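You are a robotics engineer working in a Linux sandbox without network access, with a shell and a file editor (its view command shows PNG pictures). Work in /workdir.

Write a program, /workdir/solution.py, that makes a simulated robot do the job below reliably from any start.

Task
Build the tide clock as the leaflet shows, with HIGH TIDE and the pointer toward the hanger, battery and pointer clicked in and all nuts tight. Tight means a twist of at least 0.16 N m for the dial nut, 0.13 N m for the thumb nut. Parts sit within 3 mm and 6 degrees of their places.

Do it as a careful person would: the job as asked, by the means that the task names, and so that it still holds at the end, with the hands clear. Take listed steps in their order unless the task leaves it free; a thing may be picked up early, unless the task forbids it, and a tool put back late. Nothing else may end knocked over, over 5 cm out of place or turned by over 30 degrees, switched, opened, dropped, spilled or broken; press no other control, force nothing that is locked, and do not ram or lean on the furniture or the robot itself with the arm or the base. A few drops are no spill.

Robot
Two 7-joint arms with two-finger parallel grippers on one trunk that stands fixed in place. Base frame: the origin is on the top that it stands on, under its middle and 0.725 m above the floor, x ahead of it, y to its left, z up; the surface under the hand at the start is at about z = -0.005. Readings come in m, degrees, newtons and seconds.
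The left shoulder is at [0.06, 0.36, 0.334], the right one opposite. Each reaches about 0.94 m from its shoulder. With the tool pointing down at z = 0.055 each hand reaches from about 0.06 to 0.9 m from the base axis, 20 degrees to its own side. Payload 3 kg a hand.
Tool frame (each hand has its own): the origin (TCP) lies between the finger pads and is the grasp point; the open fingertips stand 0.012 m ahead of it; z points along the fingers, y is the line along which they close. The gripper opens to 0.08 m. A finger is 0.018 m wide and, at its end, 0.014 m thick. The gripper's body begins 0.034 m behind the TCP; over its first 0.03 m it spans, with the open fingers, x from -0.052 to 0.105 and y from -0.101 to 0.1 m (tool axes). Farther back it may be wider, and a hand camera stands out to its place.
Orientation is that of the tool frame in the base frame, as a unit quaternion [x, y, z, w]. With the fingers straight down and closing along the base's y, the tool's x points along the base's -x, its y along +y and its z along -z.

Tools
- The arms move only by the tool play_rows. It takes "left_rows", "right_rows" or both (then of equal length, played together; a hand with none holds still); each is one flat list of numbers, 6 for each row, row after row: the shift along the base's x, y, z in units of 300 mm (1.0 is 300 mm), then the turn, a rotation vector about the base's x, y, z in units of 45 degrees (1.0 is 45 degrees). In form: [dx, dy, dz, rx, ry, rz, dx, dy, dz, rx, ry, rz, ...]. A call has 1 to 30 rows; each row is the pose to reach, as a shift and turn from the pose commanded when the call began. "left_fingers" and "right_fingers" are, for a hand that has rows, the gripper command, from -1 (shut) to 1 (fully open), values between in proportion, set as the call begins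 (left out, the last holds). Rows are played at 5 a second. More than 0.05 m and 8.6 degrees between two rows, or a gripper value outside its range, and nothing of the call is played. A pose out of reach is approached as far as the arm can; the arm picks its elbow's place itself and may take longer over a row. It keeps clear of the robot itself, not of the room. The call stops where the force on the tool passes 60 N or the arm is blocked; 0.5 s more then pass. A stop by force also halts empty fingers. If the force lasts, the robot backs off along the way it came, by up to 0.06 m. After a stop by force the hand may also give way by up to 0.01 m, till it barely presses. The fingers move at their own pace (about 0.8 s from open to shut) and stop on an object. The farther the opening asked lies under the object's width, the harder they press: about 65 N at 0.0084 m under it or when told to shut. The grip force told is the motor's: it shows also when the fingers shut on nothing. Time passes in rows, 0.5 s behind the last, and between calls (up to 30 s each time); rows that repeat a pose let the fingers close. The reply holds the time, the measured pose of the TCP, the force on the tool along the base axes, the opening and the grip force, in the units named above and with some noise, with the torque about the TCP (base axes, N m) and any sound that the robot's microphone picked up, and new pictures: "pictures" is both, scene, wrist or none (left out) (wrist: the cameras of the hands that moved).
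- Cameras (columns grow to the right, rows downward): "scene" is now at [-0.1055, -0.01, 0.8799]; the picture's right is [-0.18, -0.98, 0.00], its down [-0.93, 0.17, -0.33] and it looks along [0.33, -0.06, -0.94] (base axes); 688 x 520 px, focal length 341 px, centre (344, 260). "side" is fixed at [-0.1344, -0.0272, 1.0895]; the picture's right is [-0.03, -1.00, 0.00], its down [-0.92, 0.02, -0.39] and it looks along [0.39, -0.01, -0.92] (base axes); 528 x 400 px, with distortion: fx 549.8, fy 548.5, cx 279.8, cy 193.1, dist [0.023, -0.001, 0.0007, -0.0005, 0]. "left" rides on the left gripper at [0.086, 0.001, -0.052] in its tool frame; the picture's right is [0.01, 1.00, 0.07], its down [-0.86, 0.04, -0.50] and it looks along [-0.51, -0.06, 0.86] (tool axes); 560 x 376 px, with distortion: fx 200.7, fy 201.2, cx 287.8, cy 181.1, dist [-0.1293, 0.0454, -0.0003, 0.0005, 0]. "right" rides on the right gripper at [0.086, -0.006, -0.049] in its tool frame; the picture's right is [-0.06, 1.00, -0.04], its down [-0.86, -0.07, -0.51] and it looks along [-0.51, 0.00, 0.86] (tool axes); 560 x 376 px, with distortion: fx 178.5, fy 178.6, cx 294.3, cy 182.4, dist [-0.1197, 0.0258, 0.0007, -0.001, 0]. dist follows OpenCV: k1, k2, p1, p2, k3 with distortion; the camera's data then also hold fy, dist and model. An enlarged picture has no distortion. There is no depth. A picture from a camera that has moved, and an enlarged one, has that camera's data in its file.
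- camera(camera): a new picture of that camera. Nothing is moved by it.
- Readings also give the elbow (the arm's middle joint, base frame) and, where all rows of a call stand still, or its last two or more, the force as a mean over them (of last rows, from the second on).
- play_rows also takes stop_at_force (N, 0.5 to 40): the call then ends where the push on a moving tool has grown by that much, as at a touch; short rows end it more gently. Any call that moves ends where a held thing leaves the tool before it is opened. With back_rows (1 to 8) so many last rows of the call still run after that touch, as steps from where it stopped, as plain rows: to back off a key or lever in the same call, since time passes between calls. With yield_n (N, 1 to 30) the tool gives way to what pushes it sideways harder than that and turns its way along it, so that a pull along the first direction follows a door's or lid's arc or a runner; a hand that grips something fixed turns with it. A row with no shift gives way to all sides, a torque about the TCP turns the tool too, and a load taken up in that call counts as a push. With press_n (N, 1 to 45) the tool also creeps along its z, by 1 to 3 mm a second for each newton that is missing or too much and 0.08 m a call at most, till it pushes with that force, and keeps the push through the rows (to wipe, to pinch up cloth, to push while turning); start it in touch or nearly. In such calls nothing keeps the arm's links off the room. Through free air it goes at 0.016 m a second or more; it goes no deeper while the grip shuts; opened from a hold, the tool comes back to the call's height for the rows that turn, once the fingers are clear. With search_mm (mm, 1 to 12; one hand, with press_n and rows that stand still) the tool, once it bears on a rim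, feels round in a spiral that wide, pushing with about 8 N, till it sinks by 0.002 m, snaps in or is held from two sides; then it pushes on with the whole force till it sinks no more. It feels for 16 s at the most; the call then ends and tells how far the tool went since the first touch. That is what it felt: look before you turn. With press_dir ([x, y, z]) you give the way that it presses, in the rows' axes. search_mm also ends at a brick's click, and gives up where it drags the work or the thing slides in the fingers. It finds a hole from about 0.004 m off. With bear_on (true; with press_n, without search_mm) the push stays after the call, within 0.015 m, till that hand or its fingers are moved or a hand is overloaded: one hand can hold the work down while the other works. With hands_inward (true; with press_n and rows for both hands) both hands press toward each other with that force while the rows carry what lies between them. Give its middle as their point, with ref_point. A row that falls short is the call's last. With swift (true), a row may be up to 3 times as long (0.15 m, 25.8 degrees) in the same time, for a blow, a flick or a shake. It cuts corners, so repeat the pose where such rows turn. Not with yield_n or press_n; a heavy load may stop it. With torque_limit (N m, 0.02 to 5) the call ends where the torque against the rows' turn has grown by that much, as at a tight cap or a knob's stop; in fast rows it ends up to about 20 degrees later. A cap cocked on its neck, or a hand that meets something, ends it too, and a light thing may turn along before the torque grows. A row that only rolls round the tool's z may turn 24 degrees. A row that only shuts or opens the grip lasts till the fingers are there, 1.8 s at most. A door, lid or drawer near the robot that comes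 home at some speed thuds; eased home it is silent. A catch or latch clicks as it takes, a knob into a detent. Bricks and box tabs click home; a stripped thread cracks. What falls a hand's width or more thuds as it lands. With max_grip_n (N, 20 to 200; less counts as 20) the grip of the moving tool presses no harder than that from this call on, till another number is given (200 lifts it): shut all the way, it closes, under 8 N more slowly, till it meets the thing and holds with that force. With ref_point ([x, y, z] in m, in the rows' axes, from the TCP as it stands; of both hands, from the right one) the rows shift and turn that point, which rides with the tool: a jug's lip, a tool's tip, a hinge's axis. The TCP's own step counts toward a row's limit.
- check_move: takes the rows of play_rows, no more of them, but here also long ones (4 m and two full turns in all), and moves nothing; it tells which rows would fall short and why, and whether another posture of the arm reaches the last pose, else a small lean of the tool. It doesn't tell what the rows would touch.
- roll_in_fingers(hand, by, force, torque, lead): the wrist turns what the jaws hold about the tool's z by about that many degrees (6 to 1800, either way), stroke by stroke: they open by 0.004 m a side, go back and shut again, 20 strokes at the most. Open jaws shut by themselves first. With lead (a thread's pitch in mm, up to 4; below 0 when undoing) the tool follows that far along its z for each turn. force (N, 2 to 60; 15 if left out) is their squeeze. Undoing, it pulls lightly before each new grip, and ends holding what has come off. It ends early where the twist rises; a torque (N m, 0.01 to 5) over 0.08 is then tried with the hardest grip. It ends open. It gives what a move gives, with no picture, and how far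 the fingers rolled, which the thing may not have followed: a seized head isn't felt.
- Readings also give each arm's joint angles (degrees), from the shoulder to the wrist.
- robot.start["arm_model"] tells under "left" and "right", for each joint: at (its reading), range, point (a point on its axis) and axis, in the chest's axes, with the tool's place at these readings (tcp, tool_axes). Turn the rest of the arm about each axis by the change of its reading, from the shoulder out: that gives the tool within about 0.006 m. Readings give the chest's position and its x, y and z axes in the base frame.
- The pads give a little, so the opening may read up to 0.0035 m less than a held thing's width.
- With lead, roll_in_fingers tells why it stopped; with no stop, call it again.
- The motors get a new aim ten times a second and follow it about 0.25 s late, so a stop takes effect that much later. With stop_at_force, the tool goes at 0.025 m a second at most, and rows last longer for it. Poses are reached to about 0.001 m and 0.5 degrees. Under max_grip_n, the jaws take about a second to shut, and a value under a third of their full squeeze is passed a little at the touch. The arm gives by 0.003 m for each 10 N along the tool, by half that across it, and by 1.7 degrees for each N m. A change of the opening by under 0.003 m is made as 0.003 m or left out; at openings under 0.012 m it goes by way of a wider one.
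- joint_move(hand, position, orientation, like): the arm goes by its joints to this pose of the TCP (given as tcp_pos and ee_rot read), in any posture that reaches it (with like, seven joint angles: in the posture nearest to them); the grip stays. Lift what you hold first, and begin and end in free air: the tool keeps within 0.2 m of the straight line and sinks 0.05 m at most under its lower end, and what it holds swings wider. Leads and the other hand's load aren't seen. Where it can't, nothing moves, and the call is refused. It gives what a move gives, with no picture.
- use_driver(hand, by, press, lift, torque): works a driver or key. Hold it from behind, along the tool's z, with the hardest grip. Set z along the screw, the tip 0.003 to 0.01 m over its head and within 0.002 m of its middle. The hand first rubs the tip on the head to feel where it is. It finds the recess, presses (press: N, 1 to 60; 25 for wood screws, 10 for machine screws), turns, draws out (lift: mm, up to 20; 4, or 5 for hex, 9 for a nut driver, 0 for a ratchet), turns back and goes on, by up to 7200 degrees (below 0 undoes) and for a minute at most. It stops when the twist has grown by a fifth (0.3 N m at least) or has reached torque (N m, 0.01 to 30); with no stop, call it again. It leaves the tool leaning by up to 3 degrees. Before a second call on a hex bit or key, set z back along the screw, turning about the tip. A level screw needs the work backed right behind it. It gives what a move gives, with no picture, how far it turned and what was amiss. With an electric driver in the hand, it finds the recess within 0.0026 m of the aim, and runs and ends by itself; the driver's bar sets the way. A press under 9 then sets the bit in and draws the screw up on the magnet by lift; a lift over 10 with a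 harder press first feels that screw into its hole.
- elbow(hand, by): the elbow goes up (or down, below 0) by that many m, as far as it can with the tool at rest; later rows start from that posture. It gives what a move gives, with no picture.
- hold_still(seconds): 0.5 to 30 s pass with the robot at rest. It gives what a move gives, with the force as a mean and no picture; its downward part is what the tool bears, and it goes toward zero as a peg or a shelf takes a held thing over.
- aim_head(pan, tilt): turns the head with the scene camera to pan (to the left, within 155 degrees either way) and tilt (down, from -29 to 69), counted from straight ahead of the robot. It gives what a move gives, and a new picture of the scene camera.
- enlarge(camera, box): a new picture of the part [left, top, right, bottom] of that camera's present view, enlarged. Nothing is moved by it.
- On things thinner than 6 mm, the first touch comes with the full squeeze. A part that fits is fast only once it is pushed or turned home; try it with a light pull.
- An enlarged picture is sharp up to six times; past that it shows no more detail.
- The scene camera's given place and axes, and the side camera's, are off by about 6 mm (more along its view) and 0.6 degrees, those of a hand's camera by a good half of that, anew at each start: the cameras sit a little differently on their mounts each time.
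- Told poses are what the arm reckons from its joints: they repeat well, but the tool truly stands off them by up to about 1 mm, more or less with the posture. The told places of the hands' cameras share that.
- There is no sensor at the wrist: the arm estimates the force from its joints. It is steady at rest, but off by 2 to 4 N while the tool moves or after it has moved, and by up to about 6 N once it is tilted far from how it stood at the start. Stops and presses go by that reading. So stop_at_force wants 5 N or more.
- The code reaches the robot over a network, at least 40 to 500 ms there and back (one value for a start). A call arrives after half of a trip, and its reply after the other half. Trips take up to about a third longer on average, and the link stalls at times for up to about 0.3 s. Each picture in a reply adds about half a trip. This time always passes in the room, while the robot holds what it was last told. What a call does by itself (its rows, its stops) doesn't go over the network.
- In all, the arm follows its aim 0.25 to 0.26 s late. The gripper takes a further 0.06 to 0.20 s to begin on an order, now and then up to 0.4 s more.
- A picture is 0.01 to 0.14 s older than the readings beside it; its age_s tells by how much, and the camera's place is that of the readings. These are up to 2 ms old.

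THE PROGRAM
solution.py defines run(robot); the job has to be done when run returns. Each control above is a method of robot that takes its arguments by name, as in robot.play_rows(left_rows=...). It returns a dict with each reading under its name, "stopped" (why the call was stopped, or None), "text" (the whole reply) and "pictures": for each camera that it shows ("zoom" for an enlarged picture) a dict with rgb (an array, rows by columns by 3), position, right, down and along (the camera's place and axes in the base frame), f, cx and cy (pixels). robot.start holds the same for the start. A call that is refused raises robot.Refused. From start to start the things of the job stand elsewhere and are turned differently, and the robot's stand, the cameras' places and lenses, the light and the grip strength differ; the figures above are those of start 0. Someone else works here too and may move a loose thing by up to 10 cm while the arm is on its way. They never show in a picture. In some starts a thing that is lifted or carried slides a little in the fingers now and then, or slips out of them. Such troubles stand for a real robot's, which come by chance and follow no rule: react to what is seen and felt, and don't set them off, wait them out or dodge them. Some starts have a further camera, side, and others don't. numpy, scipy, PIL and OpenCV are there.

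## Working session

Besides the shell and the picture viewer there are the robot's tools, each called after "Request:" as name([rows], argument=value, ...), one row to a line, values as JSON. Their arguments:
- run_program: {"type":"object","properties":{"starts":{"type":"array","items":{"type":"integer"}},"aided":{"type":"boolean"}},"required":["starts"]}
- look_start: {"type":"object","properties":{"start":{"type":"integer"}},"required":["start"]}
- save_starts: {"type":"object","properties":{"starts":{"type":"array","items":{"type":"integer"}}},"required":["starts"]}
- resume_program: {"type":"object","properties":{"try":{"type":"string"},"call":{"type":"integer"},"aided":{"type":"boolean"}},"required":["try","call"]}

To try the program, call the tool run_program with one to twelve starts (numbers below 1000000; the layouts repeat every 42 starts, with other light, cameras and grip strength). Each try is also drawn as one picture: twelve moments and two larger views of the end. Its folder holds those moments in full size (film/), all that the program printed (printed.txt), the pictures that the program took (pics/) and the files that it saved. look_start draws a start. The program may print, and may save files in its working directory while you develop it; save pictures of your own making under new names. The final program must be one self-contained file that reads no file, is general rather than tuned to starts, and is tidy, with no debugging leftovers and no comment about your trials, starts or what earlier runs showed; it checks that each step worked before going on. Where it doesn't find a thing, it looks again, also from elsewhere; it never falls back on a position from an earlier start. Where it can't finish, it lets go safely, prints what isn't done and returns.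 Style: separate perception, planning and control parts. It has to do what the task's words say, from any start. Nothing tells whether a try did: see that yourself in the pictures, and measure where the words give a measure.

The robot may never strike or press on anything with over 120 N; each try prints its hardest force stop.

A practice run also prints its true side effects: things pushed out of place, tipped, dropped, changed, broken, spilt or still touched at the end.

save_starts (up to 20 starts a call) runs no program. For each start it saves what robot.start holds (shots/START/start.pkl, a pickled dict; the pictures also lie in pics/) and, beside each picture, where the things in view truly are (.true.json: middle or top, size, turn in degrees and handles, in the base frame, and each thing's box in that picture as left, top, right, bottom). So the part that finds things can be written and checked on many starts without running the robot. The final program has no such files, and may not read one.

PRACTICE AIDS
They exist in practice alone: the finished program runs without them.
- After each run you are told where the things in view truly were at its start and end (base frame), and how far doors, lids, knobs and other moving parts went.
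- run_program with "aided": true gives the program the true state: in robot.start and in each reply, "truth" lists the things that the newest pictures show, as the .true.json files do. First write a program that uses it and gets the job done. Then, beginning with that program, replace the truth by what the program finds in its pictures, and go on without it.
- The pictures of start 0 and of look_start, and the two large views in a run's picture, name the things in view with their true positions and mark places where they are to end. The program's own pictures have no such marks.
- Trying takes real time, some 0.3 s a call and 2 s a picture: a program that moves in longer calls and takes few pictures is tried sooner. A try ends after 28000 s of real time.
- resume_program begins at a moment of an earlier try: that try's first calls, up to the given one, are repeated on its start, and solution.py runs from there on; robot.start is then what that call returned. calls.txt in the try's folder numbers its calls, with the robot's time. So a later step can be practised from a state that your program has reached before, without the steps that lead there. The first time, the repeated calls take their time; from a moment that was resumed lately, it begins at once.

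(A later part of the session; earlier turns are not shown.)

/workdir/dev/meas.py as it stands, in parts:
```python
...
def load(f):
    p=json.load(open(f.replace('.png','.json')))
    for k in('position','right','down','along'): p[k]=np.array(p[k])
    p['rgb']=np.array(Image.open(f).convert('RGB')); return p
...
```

```bash
cd /workdir && cat src/n_screw.py src/p_job.py; cat dev/hooks.py dev/x_log.py dev/x_once.py
```

```text
# ======================================================================================
# Control: screwing down a nut
# ======================================================================================

THREAD_PITCH, THREAD_LENGTH = 1.0 * MM, 12 * MM
LAST_GAP = 0.6 * MM  # from this height above its seat a nut is turned in small steps
TIGHTENING_STEP, SMALL_STEP, LARGE_STEP, TIGHTENING_TURN = 10.0, 15.0, 150.0, 55.0
HOLDING_FORCES = {DIAL_NUT: (6.0, 12.0, 20.0), THUMB_NUT: (6.0, 20.0, 34.0)}
MOST_TWIST = 0.45


class Screwing:
    """Screws down a nut that sits on its thread.

    Only the table's friction holds the clock. So it starts to turn along when the nut comes down on its seat,
    and from then on the hand presses it onto the table to get the nut tight.
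    """

    def __init__(self, lookout, arm, seat, move):
        self.lookout, self.room, self.arm, self.seat, self.move = lookout, lookout.room, arm, seat, move
        self.wide = move.width + SLACK_TO_TAKE
        self.advance, self.first_gaps, self.idle_twists = 0.0, [self.room.gap(seat)], []
        self.span, self.opening, self.unloaded, self.gripped_at = 0.0, arm.opening, arm.force, arm.pose.p

    @property
    def point(self):
        """Where the tool holds the nut, by what was last seen of it."""
        return tool_pose(self.room.seated(self.seat), self.move.grip).p - UP * min(self.room.gap(self.seat), 0)

    def approach(self):
        arm, point = self.arm, self.point
        start = Pose(point, pointing_down(stroke_range(self.room, arm.hand, point, self.wide)[1]))
        if not arm.travel(start.raised(0.025), self.wide) or arm.feel_down(point[2] + 1 * MM):
            raise Setback(f"the {arm.hand} hand cannot get round the {self.seat.name}")

    def regrip(self):
        """Opens round the nut, rolls back by whole facets and shuts on it again."""
        arm = self.arm
        arm.ease_off()
        point = self.point if flat_distance(self.point, arm.pose.p) > 2.5 * MM else arm.pose.at_height(self.point[2]).p
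        low, high = stroke_range(self.room, arm.hand, point, self.wide)
        yaw = Posture(arm.hand, arm.aim).yaw
        back = max((high - yaw + 1) // 45 * 45, 0)
        arm.roll(back, self.wide, point)
        arm.set_fingers(0.0)
        self.span, self.opening, self.unloaded, self.gripped_at = yaw + back - low, arm.opening, arm.force, arm.pose.p
        if not self.move.fills(arm.opening) or self.span < SMALL_STEP:
            raise Setback(f"the {arm.hand} hand cannot turn the {self.seat.name}")

    def turn(self, angle):
        """Turns the hand clockwise; tells how far the clock went round with it, and whether the fingers slipped."""
        arm = self.arm
        arm.roll(-angle)
        along = self.lookout.watch_turning(arm, self.seat, angle)
        self.span -= angle
        self.advance += (angle - along) / 360 * THREAD_PITCH * self.room.size
        self.room.set_gap(self.seat, np.median(self.first_gaps) - self.advance)
        slipped = abs(arm.opening - self.opening) > 0.5 * MM
        if slipped:
            self.opening = arm.opening
        return along if along > 4.5 else 0.0, slipped

    def run_down(self):
        """Turns the nut, in smaller steps as it nears its seat; tells whether it came to hold against the hand."""
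        while self.advance < THREAD_LENGTH:
            if self.span < SMALL_STEP:
                self.regrip()
                self.first_gaps.append(self.lookout.gauge_nut(self.arm, self.seat) + self.advance)
                self.arm.bear_down(HOLDING_FORCES[self.seat.kind][0])
            turns_left = (self.room.gap(self.seat) - LAST_GAP) / THREAD_PITCH
            resisted = any(self.turn(min(self.span, np.clip(0.4 * 360 * turns_left, SMALL_STEP, LARGE_STEP))))
            self.idle_twists.append(self.arm.twist)
            if resisted:
                return True
        return False

    def tighten(self):
        """Turns the nut on, pressing harder each time the clock turns along; tells whether it held against the hand."""
        arm, forces = self.arm, list(HOLDING_FORCES[self.seat.kind])
        turned, resisted = 0.0, False
        while forces and turned < TIGHTENING_TURN:
            if self.span < TIGHTENING_STEP or np.linalg.norm(arm.pose.p - self.gripped_at) > 1.3 * MM:
                self.regrip()
            inward = (self.room.clock.body.pose.p - arm.pose.p) * (1, 1, 0) / (STUD_X * MM)
            arm.push(forces[0] * (0.2 * inward - UP), self.unloaded)
            along, slipped = self.turn(TIGHTENING_STEP)
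            if arm.twist - np.median(self.idle_twists) > MOST_TWIST and resisted:
                break
            turned += TIGHTENING_STEP - along
            resisted = resisted or slipped or along > 0
            if along:
                forces.pop(0)
        return resisted

    def run(self):
        """Tells whether the nut came tight."""
        if np.linalg.norm(self.arm.pose.p - self.point) > 0.008:
            self.approach()
        while self.run_down():
            if self.tighten():
                return True
        return False


# ======================================================================================
# Control: the job
# ======================================================================================

CLICK_FORCES = (10, 17, 24, 31, 38, 44, 50, 54)
PROBE_OFFSETS = np.vstack([np.zeros((2, 3)), around(0.8, 0, 5), around(1.6, 0, 8)]) * MM
TRIES_PER_STEP = 8


class Builder:
    """Puts the parts into the clock, one at a time."""

    def __init__(self, robot):
        self.robot = robot
        self.room = Room(find_table(View(robot.start["pictures"]["scene"], np.zeros(6)), NOMINAL_LEVEL))
        self.arms = {hand: Arm(robot, hand, self.room) for hand in HANDS}
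        self.lookout = Lookout(robot, self.room, self.arms)
        self.move = None
        self.tried = []
        self.fast = False

    def candidates(self, thing, seat):
        """Moves for a thing, the best first; a change of hands counts against a move, and so do failed tries."""
        def cost(move):
            arm = self.arms[move.hand]
            return move.cost + 0.6 * arm.parked + 0.4 * (not arm.calibrated) + self.tried.count(move.key)
        direct = sorted(moves_into_clock(self.room, thing, seat), key=cost)
        yield from (move for move in direct if cost(move) < 4)
        yield from (move for move in moves_to_table(self.room, thing, seat) if self.tried.count(move.key) < 2)
        yield from (move for move in direct if cost(move) >= 4)

    def within_reach(self, arm, thing, move):
        bulk = Bulk(move.width + SLACK_TO_TAKE)
        taking, leaving = tool_pose(thing.body, move.grip), tool_pose(move.goal, move.grip)
        onward = next(self.room.routes(arm.hand, taking, leaving, bulk), None)
        return bool(onward and arm.way(taking, bulk, onward))

    def choose(self, thing, seat):
        """A move that the robot can make, planned on a close look by the hand that is to make it, and that look."""
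        views, refused = {}, set()
        for _ in range(80):
            move = next((m for m in self.candidates(thing, seat) if m.key not in refused), None)
            if not move:
                break
            arm = self.lookout.use(move.hand)
            if not self.within_reach(arm, thing, move):
                refused.add(move.key)
            elif arm in views:
                self.tried.append(move.key)
                return move, views[arm]
            else:
                views = {arm: self.lookout.study(arm, thing, tool_pose(thing.body, move.grip), move.width + SLACK_TO_TAKE)}
        raise Setback(f"no hand can get at the {thing.kind.name}")

    def hover(self, arm, thing):
        """Brings the open fingers over a thing."""
        move = self.move
        height = max(thing.body.top + 0.004 - thing.body.to_room(move.grip.spot)[2], 0.016)
        if not arm.travel(tool_pose(thing.body, move.grip).raised(height), move.width + SLACK_TO_TAKE):
            raise Setback(f"there is no way to the {thing.kind.name}")

    def grasp(self, arm, thing):
        pose = tool_pose(thing.body, self.move.grip)
        arm.go(pose.at_height(arm.aim.p[2]))
        if arm.feel_down(pose.p[2], 2.5 * MM):
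            raise Setback(f"the fingers met something above the {thing.kind.name}")
        arm.set_fingers(0.0)
        if not self.move.fills(arm.opening):
            raise Setback(f"the fingers did not close on the {thing.kind.name}")

    def take(self, arm, thing, from_above):
        self.hover(arm, thing)
        thing.body, score = triangulate(thing, self.room.level, from_above, arm.look(thing.body.edges, 0.012))
        if score < 0.35:
            raise Setback(f"the {thing.kind.name} is no longer under the hand")
        self.grasp(arm, thing)
        held = thing.body.at(arm.pose.inverse() @ thing.body.pose)
        arm.load = Thing(thing.kind, held.shifted(held.to_room(self.move.grip.spot) * (0, -1, 0)))
        self.room.loose.remove(thing)
        arm.rise()

    def let_go(self, arm):
        arm.ease_off()
        arm.set_fingers(self.move.width + SLACK_TO_LEAVE)
        arm.load = None
        arm.rise(0.02)

    def set_down(self, arm, first=()):
        """Puts the load on the table, at the first free place where nothing turns out to lie under it."""
        room, taken = self.room, []
        for goal in itertools.chain(first, resting_places(room, arm.hand, arm.load, self.move.grip), [self.move.source]):
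            pose = tool_pose(goal, self.move.grip)
            if any(flat_distance(goal.pose.p, place) < 0.03 for place in taken) or not arm.travel(pose.raised(0.022)):
                continue
            arm.feel_down(pose.p[2] - 0.006)
            if arm.pose.p[2] < pose.p[2] + 0.004 or len(taken) == 2:
                room.loose.append(Thing(arm.load.kind, goal))
                return self.let_go(arm)
            taken.append(goal.pose.p)
            arm.rise()
        raise Setback(f"there is no free place for the {arm.load.kind.name}")

    def seat_pose(self, arm, seat, height):
        """The tool's pose that holds the load upright over its seat, its foot at a height in the case's drawing."""
        wanted, held = self.room.seated(seat).pose, arm.load.body.pose
        planned, symmetry = self.move.goal.pose.yaw, seat.kind.symmetry
        yaw = planned + wrap(wanted.yaw - planned, symmetry) if symmetry else planned
        foot = wanted.at_height(self.room.height(height)).p
        R = turn((0, 0, yaw)) @ held.R.T if symmetry else pointing_down(yaw + self.move.grip.yaw)
        return Pose(foot - R @ held.p, R)

    def line_up(self, arm, seat):
        if not self.move.fills(arm.opening) or not self.lookout.line_up(arm, seat):
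            raise Setback(f"the {seat.name} has slipped in the fingers")

    def bring_over(self, arm, seat):
        for _ in range(3):
            if not arm.travel(self.seat_pose(arm, seat, CASE.shape.height).raised(0.018)):
                raise Setback(f"there is no way to the clock with the {seat.name}")
            if self.lookout.track_clock(arm):
                return self.line_up(arm, seat)
            self.lookout.study(arm, self.room.clock, arm.aim)
        raise Setback("the clock is not under the hand")

    def lower_into(self, arm, seat):
        """Lowers the load until it rests inside its seat; if it stops higher, lines it up anew and tries a little aside."""
        wide = seat.kind in (DIAL, RING)
        for offset in PROBE_OFFSETS:
            arm.go(self.seat_pose(arm, seat, seat.entry + 5))
            self.line_up(arm, seat)
            arm.go(self.seat_pose(arm, seat, seat.entry + 3).shifted(offset))
            if not arm.feel_down(self.seat_pose(arm, seat, seat.place[2] - 4).p[2], 1 * MM):
                break
            if wide:
                self.line_up(arm, seat)
            if arm.carried.pose.p[2] < self.room.height(seat.inside) and (arm.carried.pose.tilt < 3.5 or not wide):
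                return
            if not self.lookout.track_clock(arm):
                break
        raise Setback(f"the {seat.name} does not go into its place")

    def push_home(self, arm, z):
        """Presses harder and harder until something clicks or the tool is down at a height."""
        unloaded = arm.force - UP * TOUCH_FORCE
        for force in CLICK_FORCES:
            if not arm.heard_click and arm.pose.p[2] > z:
                arm.push(-force * UP, unloaded)

    def press_in(self, arm, seat):
        """Clicks in a part that lies on its catch, with the tips of the shut fingers."""
        room, part = self.room, self.room.seated(seat)
        top = part.to_room(vec(0, -4 * (seat.kind is BATTERY), seat.kind.shape.height)) - UP * room.gap(seat)
        for pose in poses_to_press(room, arm.hand, top, part.pose.yaw + vec(90, 270)):
            if arm.travel(pose.raised(0.026), 0.0):
                arm.go(pose.raised(0.01))
                arm.feel_down(pose.p[2] - 2 * MM)
                self.push_home(arm, pose.p[2] - 1.5 * MM)
                home = arm.heard_click or arm.pose.p[2] < pose.p[2] + 1.5 * MM
                arm.rise(0.02)
                return home
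        return False

    def fasten(self, arm, seat):
        """Clicks a part in or screws it down, if it needs that, lets go of it, and notes whether it is fast."""
        if seat.kind in (DIAL_NUT, THUMB_NUT):
            arm.load = None
            self.fast = Screwing(self.lookout, arm, seat, self.move).run()
            self.let_go(arm)
        else:
            if arm.load and seat.kind is POINTER:
                self.push_home(arm, arm.pose.p[2] - 3 * MM)
            if arm.load:
                self.let_go(arm)
            self.fast = seat.kind not in (BATTERY, POINTER) or arm.heard_click or self.press_in(arm, seat)
        if self.fast:
            self.room.set_gap(seat, 0.0)

    def straighten(self, arm, seat):
        """Turns a part on the shaft until it points the right way."""
        part = Thing(seat.kind, self.room.seated(seat))
        self.hover(arm, part)
        self.grasp(arm, part)
        arm.go(tool_pose(part.body.swung(-self.room.skew(seat)), self.move.grip))
        self.let_go(arm)

    def insert(self, seat):
        """Brings a part from the table into its seat and fastens it."""
        room = self.room
        for _ in range(3):
            thing = self.lookout.find(seat.kind)
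            self.move, view = self.choose(thing, seat)
            arm = self.arms[self.move.hand]
            self.take(arm, thing, view)
            if self.move.into_clock:
                break
            self.set_down(arm, [self.move.goal])
        else:
            raise Setback(f"the {seat.name} cannot be taken so that it fits")
        self.bring_over(arm, seat)
        arm.heard_click = self.fast = False
        self.lower_into(arm, seat)
        room.build_in(seat, room.seated(seat).at_height(arm.carried.pose.p[2]))
        self.fasten(arm, seat)

    def fit_part(self, seat):
        """Puts a part in, and mends what a look at it shows, until it sits true and fast."""
        if seat not in self.room.fitted:
            self.insert(seat)
        arm = self.lookout.use(self.move.hand)
        for most_skew in (3.0, 3.0, 5.5, 5.5):
            self.lookout.inspect(arm, seat)
            if seat.kind in (DIAL, POINTER) and abs(self.room.skew(seat)) > most_skew:
                self.straighten(arm, seat)
            elif not self.fast:
                self.fasten(arm, seat)
            else:
                return self.tried.clear()
        raise Setback(f"the {seat.name} does not sit as it should")

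    def free_hands(self):
        """Leaves both hands empty, open and above the table."""
        for arm in self.arms.values():
            if arm.parked:
                continue
            if arm.load and self.move.fills(arm.opening):
                arm.rise()
                self.set_down(arm)
            elif self.move:
                self.let_go(arm)

    def attempt(self, step):
        """Does a step, starting over with a new survey after a setback; tells whether it got done."""
        for again in range(TRIES_PER_STEP):
            try:
                if again:
                    self.free_hands()
                    self.lookout.survey()
                step()
                return True
            except (Setback, self.robot.Refused) as setback:
                print(f"Setback: {setback}")
        return False

    def begin(self):
        for arm in self.arms.values():
            arm.play(straight(arm.aim, arm.aim.at_height(max(arm.aim.p[2], 0.36))))
        self.lookout.survey()

    def finish(self):
        self.free_hands()
        for arm in self.arms.values():
            arm.park()


def run(robot):
    builder = Builder(robot)
    undone = list(SEATS)
    if builder.attempt(builder.begin):
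        while undone and builder.attempt(lambda: builder.fit_part(undone[0])):
            undone.pop(0)
    builder.attempt(builder.finish)
    print("Not done: " + ", ".join(seat.name for seat in undone) if undone else "The tide clock is built.")


import sys,time,pickle,traceback,os,numpy as np,cv2
SKIP=('left_','right_','chest','head','clock','left joints','right joints')
def go(G,robot,main,stop_on_setback=False):
    log=open('log.txt','w',buffering=1); t0=time.time(); N=[0]; TR={}; depth=[0]; clock=[0]; out=sys.stdout
    def L(*a): print('%3d %4.0f'%(N[0],clock[0]),*a,file=log)
    G['L']=L; G['TR']=TR; G['N']=N
    def P(*a): L('PRINT',*a); print('[%d]'%N[0],*a,file=out)
    G['print']=P
    f3=lambda v,k=1000:'['+' '.join('%.1f'%(x*k) for x in v)+']'
    class Proxy:
        start=robot.start; Refused=robot.Refused
        def __reduce__(s): return (int,())
        def __getattr__(s,name):
            def call(**kw):
                N[0]+=1
                try: o=getattr(robot,name)(**kw)
                except robot.Refused as e: L('  . REFUSED',name,e); raise
                clock[0]=o.get('clock',clock[0])
                if o.get('truth') is not None: TR[N[0]]=o['truth']
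                h=kw.get('hand') or next((h for h in('left','right') if h+'_rows' in kw),None)
                ex=' | '.join(l for l in o['text'].split('\n') if not l.startswith(SKIP)).replace("the force on the tool changed by as much as was asked; the commanded pose now lies on the row's line, as far along as the tool got",'FORCE')
                if name=='check_move': L('  . check',h,'ok' if 'every row' in ex else ex[:260])
                elif h: L('  .',name[:5],h[0],len(kw.get(h+'_rows',()))//6,f3(o[h+'_tcp_pos']),'F',f3(o[h+'_ft_force'],1),'Tz',o[h+'_ft_torque'][2],'w%.1f'%(o[h+'_grip_width']*1e3),'q',np.round(o[h+'_joint angles']).astype(int).tolist(),ex[:200])
                else: L('  .',name,kw.get('camera',''))
                return o
            return call
    fits=[]; _fit=G['fit']
    def fit(body,views,free,screens=(),**k):
        F=_fit(body,views,free,screens,**k); fits.append((F,views,list(screens),body)); return F
    G['fit']=fit; _best=G['best_fit']
    def best_fit(*a,**k):
        i=len(fits); F=_best(*a,**k); fits[i:]=[x for x in fits[i:] if x[0] is F]; return F
    G['best_fit']=best_fit
    _look=G['Camera'].look
    def look(s,*a,**k): v=_look(s,*a,**k); v.n=N[0]; return v
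    G['Camera'].look=look
    OFF={'case':('wooden clock case',-21),'movement':('clock movement',4),'dial':('tide dial',0),'ring':('porthole ring',0),'battery':('clock battery',0),'dial nut':('dial nut',0),'pointer':('clock pointer',-17),'thumb nut':('thumb nut',0)}
    def kindname(b): return next((k.name for k in G['KINDS'] if k.shape is b.shape),'leaflet' if b.shape is G['LEAFLET'] else 'case')
    def err(b,n=None):
        name=kindname(b)
        if name not in OFF or not TR: return ''
        T=[t for k in ([n] if n in TR else sorted(TR)[-5:]) for t in TR[k] if t['name']==OFF[name][0]]
        if not T: return 'no-truth'
        d=lambda t:b.pose.p-np.array([*(np.array(t['centre'])+G['heading'](t['yaw']+90)*OFF[name][1]*b.size*.001)[:2],t['centre'][2]-.007*b.size if name=='battery' else t['foot_top_z'][0]])
        t=min(T,key=lambda t:np.linalg.norm(d(t))); sym=0 if 'nut' in name else 180 if name=='ring' else 360
        return 'ERR'+f3(d(t))+(' y%.1f'%G['wrap'](b.pose.yaw-t['yaw'],sym) if sym else '')+(' truetilt%d'%t['tilt'] if t['tilt'] else '')
    G['err']=err
    def show(b): return '%s %s yaw%.1f'%(kindname(b),f3(b.pose.p),b.pose.yaw)+(' tilt%.1f'%b.pose.tilt if b.pose.tilt>0.01 else '')
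    def save(tag,F):
        os.makedirs('ov',exist_ok=True); ims={}
        for f,views,screens,_ in F:
            for v in views:
                im=ims.setdefault(getattr(v,'n',0),cv2.resize(v.rgb,None,fx=1.5,fy=1.5,interpolation=cv2.INTER_CUBIC))
                t=G['Trace'](f.body,v,screens)
                if len(t.index):
                    for p,q in zip(t.pixels,t.nearest_edges(.0003)[1]):
                        c=((p+0.5)*1.5-0.5)*16; cv2.circle(im,(int(c[0]),int(c[1])),18,(0,255,0) if q>0.4 else (255,0,255),-1,cv2.LINE_AA,4)
        for n,im in ims.items(): cv2.imwrite('ov_%03d_%s.jpg'%(n,tag),im[...,::-1],[1,88])
    def hook(owner,name,mode):
        f=owner[name] if isinstance(owner,dict) else getattr(owner,name)
        def w(*a,**k):
            i=len(fits)
            if mode=='step': L('>>',name,*[getattr(x,'name',None) or getattr(getattr(x,'kind',None),'name','') for x in a[1:]],getattr(getattr(a[0],'seat',0),'name',''),'real%.0f'%(time.time()-t0))
            if name=='fit_part':
                B=a[0]; G['BUILDER']=B
                class Pk(pickle.Pickler):
                    def persistent_id(s,o): return ids.get(id(o))
                ids={id(o):k for k,o in consts().items()}; Pk(open('state_%d.pkl'%N[0],'wb')).dump((B,a[1]))
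            r=None
            try: r=f(*a,**k); return r
            finally:
                F=fits[i:]
                if name=='inspect': F=[x for x in F if kindname(x[0].body)!='case']
                if mode=='fits':
                    for x,v,_,b0 in F: L(' ',name,show(x.body),'d',f3(x.body.pose.p-b0.pose.p),'sc%.2f n%d'%(x.score(),len(x.trust)),err(x.body,v[-1].n))
                    save(name,F)
                if name=='find_again':
                    th=a[2]; L(' ',name,r,show(th.body),'sc%.2f'%th.score,err(th.body,a[3].n)); save(name,[x for x in F if x[0].body is th.body] or F[-1:])
                if name=='gather':
                    for th in a[0].room.things: L('  seen',show(th.body),'sc%.2f'%th.score,err(th.body))
                if name=='calibrate':
                    L('  calib',a[1].hand,f3(a[1].camera.error[:3]),np.round(a[1].camera.error[3:],2),'size%.4f level%.1f'%(a[0].room.size,a[0].room.level*1e3),['%.2f'%x[0].score() for x in F[-8:]],err(a[0].room.clock.body)); save(name,[x for x in F if len(x[1])>2][-1:])
                if name=='choose' and r: m=r[0]; L('  move',m.hand,'clock' if m.into_clock else 'table',np.round(m.grip.spot,1),m.grip.yaw,'pitch',m.grip.pitch,'cost%.2f'%m.cost)
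                if name in('gauge_nut','watch_turning','tighten','push_home'): L('  =',name,r if r is None or isinstance(r,(bool,np.bool_)) else '%.2f'%(r*(1e3 if name=='gauge_nut' else 1)))
                if name=='run_down': L('  = run_stroke',r,'gap %.2f'%(a[0].room.gap(a[0].seat)*1e3))
                if name=='lower_into' and a[1].load: L('  landed at %.2f'%a[0].room.clock.body.to_drawing(a[1].carried.pose.p)[2],'off',f3(a[1].carried.pose.p-a[0].room.seated(a[2]).pose.p))
                if name=='fit_part': del fits[:]
        if isinstance(owner,dict): owner[name]=w
        else: setattr(owner,name,w)
    proxy=Proxy()
    def consts():
        C={'robot':proxy}
        for k,o in G.items():
            if isinstance(o,type) and o.__module__==G['Pose'].__module__: C[k]=o
        for k in (G['CASE'],*G['KINDS']): C['kind '+k.name]=k; C['shape '+k.name]=k.shape
        for s in G['SEATS']: C['seat '+s.name]=s
        return C
    def restore(path):
        C=consts()
        class U(pickle.Unpickler):
            def persistent_load(s,k): return C[k]
        N[0]=int(path.split('_')[-1][:-4]); return U(open(path,'rb')).load()
    G['restore']=restore
    for n in('track_clock','line_up','inspect','watch_turning','gauge_nut'): hook(G['Lookout'],n,'fits')
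    hook(G,'triangulate','fits')
    for n in('find_again','gather'): hook(G['Lookout'],n,'')
    for n in('survey','search_table','calibrate','study'): hook(G['Lookout'],n,'step')
    for n in('fit_part','choose','take','set_down','bring_over','lower_into','press_in','push_home','straighten','free_hands'):
        if hasattr(G['Builder'],n): hook(G['Builder'],n,'step')
    for n in('run','run_down','tighten'): hook(G['Screwing'],n,'step')
    try: main(proxy)
    except Exception: P(traceback.format_exc()[-900:])
    L('END real%.0f'%(time.time()-t0)); pickle.dump(TR,open('truth.pkl','wb'))
_run=run
def run(robot):
    import sys; sys.path.insert(0,'/workdir/dev')
    import hooks
    hooks.go(globals(),robot,_run)
TRIES_PER_STEP=4
```

```bash
cd /workdir && ls -d *031* */*031* 2>/dev/null | head; cat lg; cat dev/tr.py; cat dev/st.py; ls shots | wc -l
```

```text
runs/031_start11
runs/031_start12
runs/031_start2
runs/031_start3
runs/031_start4
runs/031_start5
runs/031_start8
runs/031_start9
#!/bin/bash
f=$(ls -d /workdir/runs/$1*/ | head -1)log.txt
awk -v a=${2:-0} -v b=${3:-99999} '$1>=a && $1<=b' $f | if [ -z "$4" ]; then grep -v '   \. \|inspect case'; else sed 's/ q \[[^]]*\]//'; fi | cut -c1-${W:-170}
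import sys,pickle,glob
TR=pickle.load(open(glob.glob('/workdir/runs/%s*/truth.pkl'%sys.argv[1])[0],'rb'))
a,b=int(sys.argv[2]),int(sys.argv[3]); names=sys.argv[4:]
for n in sorted(TR):
    if a<=n<=b:
        s=' | '.join('%s %s z%s y%s t%s'%(t['name'][-9:],[round(x*1e3) for x in t['centre'][:2]],[round(x*1e3) for x in t['foot_top_z']],t['yaw'],t['tilt']) for t in TR[n] if any(k in t['name'] for k in names))
        if s: print(n,s)
from lib import *
def consts():
    G=globals(); C={'robot':None}
    for k,o in G.items():
        if isinstance(o,type): C[k]=o
    for k in (CASE,*KINDS): C['kind '+k.name]=k; C['shape '+k.name]=k.shape
    for s in SEATS: C['seat '+s.name]=s
    return C
def restore(run,n):
    C=consts()
    class U(pickle.Unpickler):
        def persistent_load(s,k): return C[k]
    return U(open(f'/workdir/runs/{run}/state_{n}.pkl','rb')).load()
def pics(run):
    """my call number -> (camera, file)"""
    ns=[(int(l.split()[0]),l.split()[-1]) for l in open(f'/workdir/runs/{run}/log.txt') if '. enlarge' in l]
    fs=sorted(glob.glob(f'/workdir/runs/{run}/pics/*zoom.png'),key=lambda f:int(os.path.basename(f).split('_')[0]))
    assert len(ns)==len(fs),(len(ns),len(fs))
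    return {n:(c,f) for (n,c),f in zip(ns,fs)}
def getview(run,n,B):
    c,f=pics(run)[n]; cam=B.lookout.head if c=='scene' else B.arms[c].camera
    v=View(loadpic(f),cam.error); v.n=n
    v.tool=v.told@cam.mount.inverse(); v.screens=[]
    if c!='scene':
        w=[float(l.split(' w')[1].split()[0]) for l in open(f'/workdir/runs/{run}/log.txt') if ' Tz ' in l and int(l.split()[0])<n and l.split()[4]==c[0]][-1]
        v.screens=[Body(draw_fingers(round(w)),v.tool)]
    return v
def truths(run,n,s):
    T=pickle.load(open(f'/workdir/runs/{run}/truth.pkl','rb'))[n]
    return [truebody(t,s) for t in T if t['name'] in NAMES]
47
```

```bash
cd /workdir && python - <<'E'
import glob,json,collections
C=collections.Counter()
for f in sorted(glob.glob('shots/*/pics/*.true.json')):
    d=json.load(open(f))
    L=d if isinstance(d,list) else d.get('things',d)
    for t in L:
        if t.get('tilt',0)>3: C[(f.split('/')[1],t['name'],t['tilt'])]+=1
print(C)
print(sorted(int(x.split('/')[1]) for x in glob.glob('shots/*')))
print(L[0])
E
```

```text
Counter({('0', 'clock battery', 10): 4, ('1', 'clock battery', 11): 4, ('10', 'clock battery', 151): 4, ('11', 'clock battery', 11): 4, ('12', 'clock battery', 135): 4, ('13', 'clock battery', 34): 4, ('14', 'clock battery', 11): 4, ('15', 'clock battery', 11): 4, ('16', 'clock battery', 158): 4, ('17', 'clock battery', 34): 4, ('18', 'clock battery', 11): 4, ('19', 'clock battery', 34): 4, ('2', 'clock battery', 11): 4, ('20', 'clock battery', 11): 4, ('21', 'clock battery', 131): 4, ('22', 'clock battery', 87): 4, ('23', 'clock battery', 178): 4, ('24', 'clock battery', 172): 4, ('25', 'clock battery', 11): 4, ('26', 'clock battery', 146): 4, ('27', 'clock battery', 11): 4, ('28', 'clock battery', 11): 4, ('29', 'clock battery', 11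): 4, ('3', 'clock battery', 105): 4, ('30', 'clock battery', 171): 4, ('31', 'clock battery', 11): 4, ('32', 'clock battery', 11): 4, ('33', 'clock battery', 11): 4, ('34', 'clock battery', 113): 4, ('35', 'clock battery', 138): 4, ('36', 'clock battery', 156): 4, ('37', 'clock battery', 134): 4, ('38', 'clock battery', 11): 4, ('39', 'clock battery', 11): 4, ('4', 'clock battery', 11): 4, ('40', 'clock battery', 179): 4, ('41', 'clock battery', 136): 4, ('42', 'clock battery', 10): 4, ('48', 'clock battery', 128): 4, ('5', 'clock battery', 11): 4, ('6', 'clock battery', 155): 4, ('7', 'clock battery', 159): 4, ('73', 'clock battery', 11): 4, ('8', 'clock battery', 11): 4, ('82', 'clock battery', 176): 4, ('9', 'clock battery', 152): 4, ('90', 'clock battery', 134): 4})
[0, 1, 2, 3, 4, 5, 6, 7, 8, 9, 10, 11, 12, 13, 14, 15, 16, 17, 18, 19, 20, 21, 22, 23, 24, 25, 26, 27, 28, 29, 30, 31, 32, 33, 34, 35, 36, 37, 38, 39, 40, 41, 42, 48, 73, 82, 90]
{'name': 'wooden clock case', 'centre': [0.363, 0.109, 0.025], 'size': [0.16, 0.202, 0.066], 'yaw': -89.0, 'tilt': 0, 'foot_top_z': [-0.008, 0.058], 'box': [222, 154, 284, 227]}
```

```bash
cd /workdir && python dev/tr.py 031_start12 0 9999 thumb | uniq -f1 | cut -c1-170 | head -40; W=150 ./lg 031_start12 | grep -n "PRINT\|fit_part"; W=150 ./lg 031_start11 | grep -n "PRINT\|fit_part"
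```

```text
1 thumb nut [457, -148] z[-6, 7] y-17.0 t0 | thumb nut [276, -257] z[-6, 7] y126.0 t0
645 thumb nut [457, -148] z[-6, 7] y-17.0 t0 | thumb nut [281, -256] z[-6, 13] y79.0 t90
673 thumb nut [457, -148] z[73, 86] y-17.0 t0 | thumb nut [281, -256] z[-6, 13] y79.0 t90
675 thumb nut [327, 43] z[77, 90] y-13.0 t0 | thumb nut [281, -256] z[-6, 13] y79.0 t90
678 thumb nut [324, 43] z[64, 77] y-13.0 t0 | thumb nut [281, -256] z[-6, 13] y79.0 t90
680 thumb nut [325, 43] z[62, 75] y-13.0 t0 | thumb nut [281, -256] z[-6, 13] y79.0 t90
681 thumb nut [325, 43] z[52, 65] y-12.0 t0 | thumb nut [281, -256] z[-6, 13] y79.0 t90
688 thumb nut [325, 43] z[51, 64] y-162.0 t0 | thumb nut [281, -256] z[-6, 13] y79.0 t90
690 thumb nut [325, 44] z[51, 64] y54.0 t0 | thumb nut [281, -256] z[-6, 13] y79.0 t90
697 thumb nut [325, 44] z[50, 63] y-96.0 t0 | thumb nut [281, -256] z[-6, 13] y79.0 t90
699 thumb nut [324, 44] z[50, 63] y144.0 t0 | thumb nut [281, -256] z[-6, 13] y79.0 t90
703 thumb nut [324, 45] z[50, 63] y144.0 t0 | thumb nut [281, -256] z[-6, 13] y79.0 t90
706 thumb nut [324, 45] z[50, 63] y-5.0 t0 | thumb nut [281, -256] z[-6, 13] y79.0 t90
708 thumb nut [324, 45] z[49, 62] y-125.0 t0 | thumb nut [281, -256] z[-6, 13] y79.0 t90
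715 thumb nut [324, 45] z[49, 62] y86.0 t0 | thumb nut [281, -256] z[-6, 13] y79.0 t90
717 thumb nut [323, 45] z[49, 62] y-34.0 t0 | thumb nut [281, -256] z[-6, 13] y79.0 t90
721 thumb nut [323, 46] z[49, 62] y-34.0 t0 | thumb nut [281, -256] z[-6, 13] y79.0 t90
724 thumb nut [323, 46] z[48, 61] y176.0 t0 | thumb nut [281, -256] z[-6, 13] y79.0 t90
726 thumb nut [323, 46] z[48, 61] y56.0 t0 | thumb nut [281, -256] z[-6, 13] y79.0 t90
728 thumb nut [323, 46] z[48, 61] y57.0 t0 | thumb nut [281, -256] z[-6, 13] y79.0 t90
733 thumb nut [322, 46] z[48, 61] y-63.0 t0 | thumb nut [281, -256] z[-6, 13] y79.0 t90
735 thumb nut [322, 46] z[47, 60] y-140.0 t0 | thumb nut [281, -256] z[-6, 13] y79.0 t90
737 thumb nut [322, 47] z[47, 60] y174.0 t0 | thumb nut [281, -256] z[-6, 13] y79.0 t90
739 thumb nut [322, 47] z[47, 60] y148.0 t0 | thumb nut [281, -256] z[-6, 13] y79.0 t90
746 thumb nut [322, 47] z[47, 60] y131.0 t0 | thumb nut [281, -256] z[-6, 13] y79.0 t90
748 thumb nut [322, 47] z[47, 60] y116.0 t0 | thumb nut [281, -256] z[-6, 13] y79.0 t90
750 thumb nut [322, 47] z[47, 60] y101.0 t0 | thumb nut [281, -256] z[-6, 13] y79.0 t90
752 thumb nut [322, 47] z[47, 60] y86.0 t0 | thumb nut [281, -256] z[-6, 13] y79.0 t90
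754 thumb nut [322, 47] z[47, 60] y71.0 t0 | thumb nut [281, -256] z[-6, 13] y79.0 t90
756 thumb nut [322, 47] z[47, 60] y57.0 t0 | thumb nut [281, -256] z[-6, 13] y79.0 t90
758 thumb nut [322, 47] z[47, 60] y42.0 t0 | thumb nut [281, -256] z[-6, 13] y79.0 t90
760 thumb nut [322, 47] z[47, 60] y27.0 t0 | thumb nut [281, -256] z[-6, 13] y79.0 t90
762 thumb nut [322, 47] z[47, 60] y13.0 t0 | thumb nut [281, -256] z[-6, 13] y79.0 t90
764 thumb nut [322, 47] z[47, 60] y-2.0 t0 | thumb nut [281, -256] z[-6, 13] y79.0 t90
766 thumb nut [322, 47] z[47, 60] y-17.0 t0 | thumb nut [281, -256] z[-6, 13] y79.0 t90
768 thumb nut [322, 47] z[47, 60] y-32.0 t0 | thumb nut [281, -256] z[-6, 13] y79.0 t90
770 thumb nut [322, 47] z[47, 60] y-46.0 t0 | thumb nut [281, -256] z[-6, 13] y79.0 t90
772 thumb nut [322, 47] z[47, 60] y-61.0 t0 | thumb nut [281, -256] z[-6, 13] y79.0 t90
774 thumb nut [322, 47] z[47, 60] y-76.0 t0 | thumb nut [281, -256] z[-6, 13] y79.0 t90
776 thumb nut [322, 47] z[47, 59] y-90.0 t0 | thumb nut [281, -256] z[-6, 13] y79.0 t90
12: 17   12 >> fit_part movement  real63
46: 67  112 >> fit_part battery  real157
81:130  215 >> fit_part dial  real271
89:143  237 PRINT Setback: the right hand did not get through: stopped in row 4 (right hand): the held thing left the tool; the commanded pose is now the
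100:155  245 >> fit_part dial  real316
124:186  300 >> fit_part dial nut  real378
132:199  326 PRINT Setback: the dial nut is no longer under the hand
142:212  338 >> fit_part dial nut  real422
275:375  556 >> fit_part pointer  real876
307:441  650 >> fit_part ring  real1004
399:571  860 PRINT Setback: the ring does not go into its place
408:590  888 >> fit_part ring  real1439
436:628  954 >> fit_part first thumb nut  real1516
444:645  987 PRINT Setback: the left hand did not get through: stopped in row 4 (left hand): the held thing left the tool; the commanded pose is now the m
451:660 1000 >> fit_part first thumb nut  real1561
601:838 1231 >> fit_part second thumb nut  real2089
614:856 1259 PRINT Setback: the second thumb nut has slipped in the fingers
621:875 1282 >> fit_part second thumb nut  real2144
639:894 1312 PRINT Setback: the second thumb nut has slipped in the fingers
646:914 1334 >> fit_part second thumb nut  real2204
659:931 1360 PRINT Setback: the second thumb nut has slipped in the fingers
666:950 1382 >> fit_part second thumb nut  real2258
679:967 1409 PRINT Setback: the second thumb nut has slipped in the fingers
682:978 1430 PRINT Not done: second thumb nut
12: 17   11 >> fit_part movement  real54
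31: 52   83 PRINT Setback: the right hand did not get through: stopped in row 5 (right hand): the held thing left the tool; the commanded pose is now the
44: 63   92 >> fit_part movement  real153
66: 93  138 >> fit_part battery  real198
101:153  225 >> fit_part dial  real301
124:184  260 >> fit_part dial nut  real348
276:362  445 >> fit_part pointer  real705
300:409  491 >> fit_part ring  real784
308:422  507 PRINT Setback: the right hand did not get through: stopped in row 4 (right hand): the held thing left the tool; the commanded pose is now the
316:436  515 >> fit_part ring  real814
345:473  563 >> fit_part first thumb nut  real879
516:738  875 >> fit_part second thumb nut  real1578
674:942 1109 PRINT The tide clock is built.
```

```bash
cd /workdir && W=230 ./lg 031_start12 628 660 all; W=230 ./lg 031_start12 138 147 all;  W=230 ./lg 031_start11 47 56 all; W=230 ./lg 031_start11 418 425 all
```

```text
628  954   . enlarge right
628  954   inspect case [377.8 77.9 -6.2] yaw-142.7 d [0.4 -0.1 0.0] sc0.24 n549 ERR[-3.3 -4.1 -0.2] y2.3
628  954   inspect case [382.2 81.5 -6.2] yaw126.6 d [-0.2 0.1 0.0] sc0.45 n553 ERR[1.1 -0.5 -0.2] y-88.4
628  954   inspect case [379.2 66.8 -6.2] yaw35.9 d [0.3 -0.5 0.0] sc0.19 n552 ERR[-1.8 -15.2 -0.2] y-179.1
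628  954   inspect case [392.5 70.2 -6.2] yaw86.0 d [0.2 -0.4 0.0] sc0.14 n545 ERR[11.4 -11.9 -0.2] y-129.0
628  954   inspect case [389.4 78.4 -6.2] yaw-151.1 d [-0.0 0.3 0.0] sc0.18 n546 ERR[8.4 -3.6 -0.2] y-6.1
628  954   inspect case [392.6 57.9 -6.2] yaw12.5 d [0.4 -0.1 0.0] sc0.19 n565 ERR[11.5 -24.2 -0.2] y157.5
628  954   inspect case [382.2 81.5 -6.3] yaw126.6 d [0.0 -0.0 -0.2] sc0.49 n553 ERR[1.1 -0.6 -0.3] y-88.4
628  954   inspect case [382.3 81.6 -6.2] yaw126.6 d [0.0 0.1 -0.0] sc0.05 n60 ERR[1.2 -0.5 -0.2] y-88.4
628  954   inspect ring [382.2 81.5 27.4] yaw123.2 d [-0.1 0.0 -0.1] sc0.03 n267 ERR[1.2 -0.5 -0.6] y89.2
628  954   inspect case [385.3 81.8 -6.2] yaw-149.3 d [-1.6 0.5 0.0] sc0.33 n557 ERR[4.2 -0.2 -0.2] y-4.3
628  954   inspect case [384.0 81.1 -6.2] yaw-61.0 d [-0.6 0.1 0.0] sc0.28 n557 ERR[2.9 -0.9 -0.2] y84.0
628  954   inspect case [407.9 86.0 -6.2] yaw140.9 d [-0.2 -0.0 0.0] sc0.16 n567 ERR[26.9 4.0 -0.2] y-74.1
628  954   inspect case [404.7 68.9 -6.2] yaw64.6 d [0.1 0.3 0.0] sc0.17 n582 ERR[23.6 -13.1 -0.2] y-150.4
628  954   inspect case [381.9 81.5 -6.2] yaw-128.3 d [-0.1 -0.6 0.0] sc0.50 n547 ERR[0.8 -0.5 -0.2] y16.7
628  954   inspect case [378.2 80.7 -6.2] yaw-53.0 d [1.5 0.5 0.0] sc0.27 n557 ERR[-2.9 -1.3 -0.2] y92.0
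628  954   inspect case [381.9 81.4 -6.1] yaw-128.4 d [-0.0 -0.1 0.0] sc0.48 n547 ERR[0.8 -0.7 -0.1] y16.6
628  954   inspect case [382.1 81.1 -6.2] yaw-128.8 d [0.2 -0.3 -0.1] sc0.14 n68 ERR[1.0 -1.0 -0.2] y16.2
628  954   inspect ring [381.9 81.4 27.5] yaw-146.1 d [-0.0 0.0 0.0] sc0.74 n278 ERR[0.9 -0.6 -0.5] y-0.1
628  954 >> fit_part first thumb nut  real1516
628  954 >> choose thumb nut first thumb nut  real1516
629  954   . check right ok
630  962   . play_ r 15 [400.1 -360.0 529.8] F [-0.6 0.3 -0.3] Tz -0.22 w26.9 
631  965   . joint r 0 [400.4 -359.8 530.0] F [-2.1 0.0 0.5] Tz -0.17 w26.9 
632  965   . check left ok
632  965 >> study  thumb nut    real1522
633  965   . check left ok
634  970   . play_ l 19 [404.6 32.2 268.3] F [-2.1 -0.5 -0.7] Tz 0.05 w27.4 
635  974   . play_ l 13 [223.8 -184.2 89.8] F [-1.8 -1.4 -0.1] Tz -0.05 w27.4 
636  974   . enlarge left
636  974   find_again True thumb nut [276.2 -256.7 -6.2] yaw0.0 sc0.81 ERR[0.2 0.3 -0.2]
637  974   . check left ok
637  974   move left clock [0 0 6] 300 pitch 0.0 cost0.00
637  974 >> take  thumb nut   real1529
638  974   . check left ok
639  977   . play_ l 4 [275.5 -256.4 84.6] F [-2.6 -0.7 0.6] Tz -0.18 w27.4 
640  980   . play_ l 3 [275.7 -256.7 27.9] F [-2.5 0.6 1.2] Tz -0.01 w27.4 
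641  980   . enlarge left
641  980   triangulate thumb nut [276.5 -256.6 -6.1] yaw0.0 d [0.2 0.2 0.1] sc0.55 n168 ERR[0.5 0.4 -0.1]
641  980   triangulate thumb nut [276.5 -256.6 -6.1] yaw0.0 d [0.0 -0.0 0.0] sc0.79 n90 ERR[0.5 0.4 -0.1]
642  982   . play_ l 1 [275.8 -256.6 27.9] F [-2.4 0.5 1.2] Tz -0.01 w27.4 
643  984   . play_ l 7 [276.0 -256.6 12.1] F [-2.7 -0.3 2.9] Tz -0.01 w27.4 
644  985   . play_ l 1 [276.0 -256.6 12.1] F [-2.7 -0.3 2.9] Tz 0.0 w18.9 
645  987   . play_ l 4 [275.7 -256.5 91.1] F [-1.6 -2.6 -0.2] Tz -0.08 w0.0 stopped in row 4 (left hand): the held thing left the tool; the commanded pose is now the measured one
645  987 PRINT Setback: the left hand did not get through: stopped in row 4 (left hand): the held thing left the tool; the commanded pose is now the measured one
645  987 >> free_hands  real1539
646  988   . play_ l 1 [275.6 -256.5 91.0] F [-2.9 -1.1 -0.1] Tz -0.04 w0.0 
647  989   . play_ l 1 [275.6 -256.5 90.9] F [-2.9 -1.1 -0.1] Tz -0.05 w24.0 
648  990   . play_ l 1 [276.2 -256.5 104.6] F [-1.1 -0.2 1.5] Tz -0.14 w24.0 
648  990 >> survey  real1542
649  990   . check left ok
650  996   . play_ l 24 [460.8 219.5 413.9] F [-0.8 -1.3 0.9] Tz -0.09 w24.0 
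651  999   . play_ l 9 [399.3 359.8 530.3] F [-2.2 -1.6 1.4] Tz -0.07 w24.0 
652 1000   . joint l 0 [399.6 360.3 530.3] F [-1.4 -0.5 -0.2] Tz -0.02 w24.0 
653 1000   . enlarge scene
654 1000   . enlarge scene
655 1000   . enlarge scene
656 1000   . enlarge scene
657 1000   . enlarge scene
658 1000   . enlarge scene
659 1000   . enlarge scene
660 1000   . enlarge scene
660 1000   seen case [384.5 80.9 -6.2] yaw-146.3 sc0.51 ERR[3.4 -1.1 -0.2] y-1.3
660 1000   seen thumb nut [456.3 -145.5 -6.2] yaw0.0 sc0.88 ERR[-0.7 2.5 -0.2]
660 1000   seen thumb nut [281.5 -252.7 -6.2] yaw0.0 sc0.66 ERR[0.5 3.3 -0.2] truetilt90
660 1000   seen rest [281.7 282.6 -6.2] yaw90.5 sc0.76 
660 1000 >> fit_part first thumb nut  real1561
660 1000 >> choose thumb nut first thumb nut  real1561
138  230   . play_ r 3 [431.8 -274.5 27.0] F [-2.0 -0.5 0.9] Tz 0.03 w12.0 
139  230   . enlarge right
139  230   triangulate dial [447.3 -334.0 -6.0] yaw-164.9 d [-0.2 -0.2 0.1] sc0.81 n367 ERR[-0.7 -0.0 -0.0] y-0.9
139  230   triangulate dial [447.3 -334.1 -6.0] yaw-164.9 d [-0.0 -0.1 0.0] sc0.86 n178 ERR[-0.7 -0.1 -0.0] y-0.9
140  232   . play_ r 1 [431.7 -274.5 27.1] F [-2.0 -0.5 0.8] Tz 0.03 w12.0 
141  234   . play_ r 7 [431.4 -274.7 11.2] F [-1.7 -0.7 0.6] Tz 0.11 w12.0 
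142  235   . play_ r 1 [431.5 -274.7 11.4] F [-1.7 -0.8 1.0] Tz 0.12 w1.9 
143  237   . play_ r 4 [431.2 -274.7 77.1] F [-0.3 0.3 -1.1] Tz -0.14 w0.0 stopped in row 4 (right hand): the held thing left the tool; the commanded pose is now the measured one
143  237 PRINT Setback: the right hand did not get through: stopped in row 4 (right hand): the held thing left the tool; the commanded pose is now the measured one
143  237 >> free_hands  real291
144  238   . play_ r 1 [431.2 -274.7 77.0] F [-0.2 0.4 -1.3] Tz -0.08 w0.0 
145  240   . play_ r 1 [431.2 -274.7 77.0] F [-0.2 0.4 -1.3] Tz -0.09 w6.1 
146  241   . play_ r 2 [431.2 -274.9 104.3] F [-1.2 -0.2 -0.2] Tz -0.1 w6.1 
146  241 >> survey  real294
147  241   . check right ok
 47   76   . play_ r 1 [176.6 132.4 57.2] F [-0.9 -0.7 -0.2] Tz 0.15 w18.0 
 48   79   . play_ r 10 [176.6 132.4 33.7] F [0.3 -1.1 -0.7] Tz 0.05 w18.0 
 49   80   . play_ r 1 [176.5 132.4 33.6] F [0.4 -1.4 -0.7] Tz 0.06 w7.2 
 50   82   . play_ r 4 [175.9 131.8 116.5] F [-0.2 -0.4 -1.1] Tz -0.12 w7.2 
 50   82 >> bring_over  movement  real123
 51   82   . check right ok
 52   83   . play_ r 7 [317.6 64.2 118.5] F [0.4 -0.9 0.6] Tz -0.1 w0.0 stopped in row 5 (right hand): the held thing left the tool; the commanded pose is now the measured one
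 52   83 PRINT Setback: the right hand did not get through: stopped in row 5 (right hand): the held thing left the tool; the commanded pose is now the measured one
 52   83 >> free_hands  real125
 53   84   . play_ r 1 [317.8 64.0 118.4] F [0.2 -0.8 -0.5] Tz -0.13 w0.0 
 54   85   . play_ r 1 [317.7 64.0 118.3] F [0.1 -0.7 -0.6] Tz -0.13 w12.8 
 54   85 >> survey  real126
 55   85   . check right ok
 56   90   . play_ r 21 [400.0 -360.6 530.3] F [-0.5 -0.4 -1.1] Tz -0.06 w12.8 
418  501   . enlarge right
418  501   triangulate ring [491.6 249.4 -9.3] yaw8.0 d [-0.0 0.0 -0.0] sc0.85 n485 ERR[-0.4 0.4 0.7] y-0.0
418  501   triangulate ring [491.6 249.4 -9.3] yaw8.0 d [-0.0 0.0 0.0] sc0.87 n201 ERR[-0.4 0.4 0.7] y-0.0
419  502   . play_ r 1 [502.0 177.9 26.5] F [-0.4 0.4 1.4] Tz -0.03 w34.0 
420  504   . play_ r 8 [502.0 178.0 6.9] F [0.0 -1.1 0.5] Tz 0.0 w34.0 
421  505   . play_ r 1 [501.8 177.6 7.6] F [-0.2 -0.6 -0.6] Tz -0.16 w24.8 
422  507   . play_ r 4 [501.9 177.1 78.6] F [0.2 0.2 -0.5] Tz -0.05 w0.0 stopped in row 4 (right hand): the held thing left the tool; the commanded pose is now the measured one
422  507 PRINT Setback: the right hand did not get through: stopped in row 4 (right hand): the held thing left the tool; the commanded pose is now the measured one
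422  507 >> free_hands  real798
423  508   . play_ r 1 [501.9 177.1 78.6] F [0.0 -0.2 -0.1] Tz 0.0 w0.0 
424  509   . play_ r 1 [501.9 177.1 78.5] F [-0.1 -0.1 0.0] Tz 0.0 w28.8 
425  510   . play_ r 2 [501.8 176.7 107.2] F [0.3 -0.1 0.3] Tz -0.25 w28.8 
425  510 >> survey  real801
```

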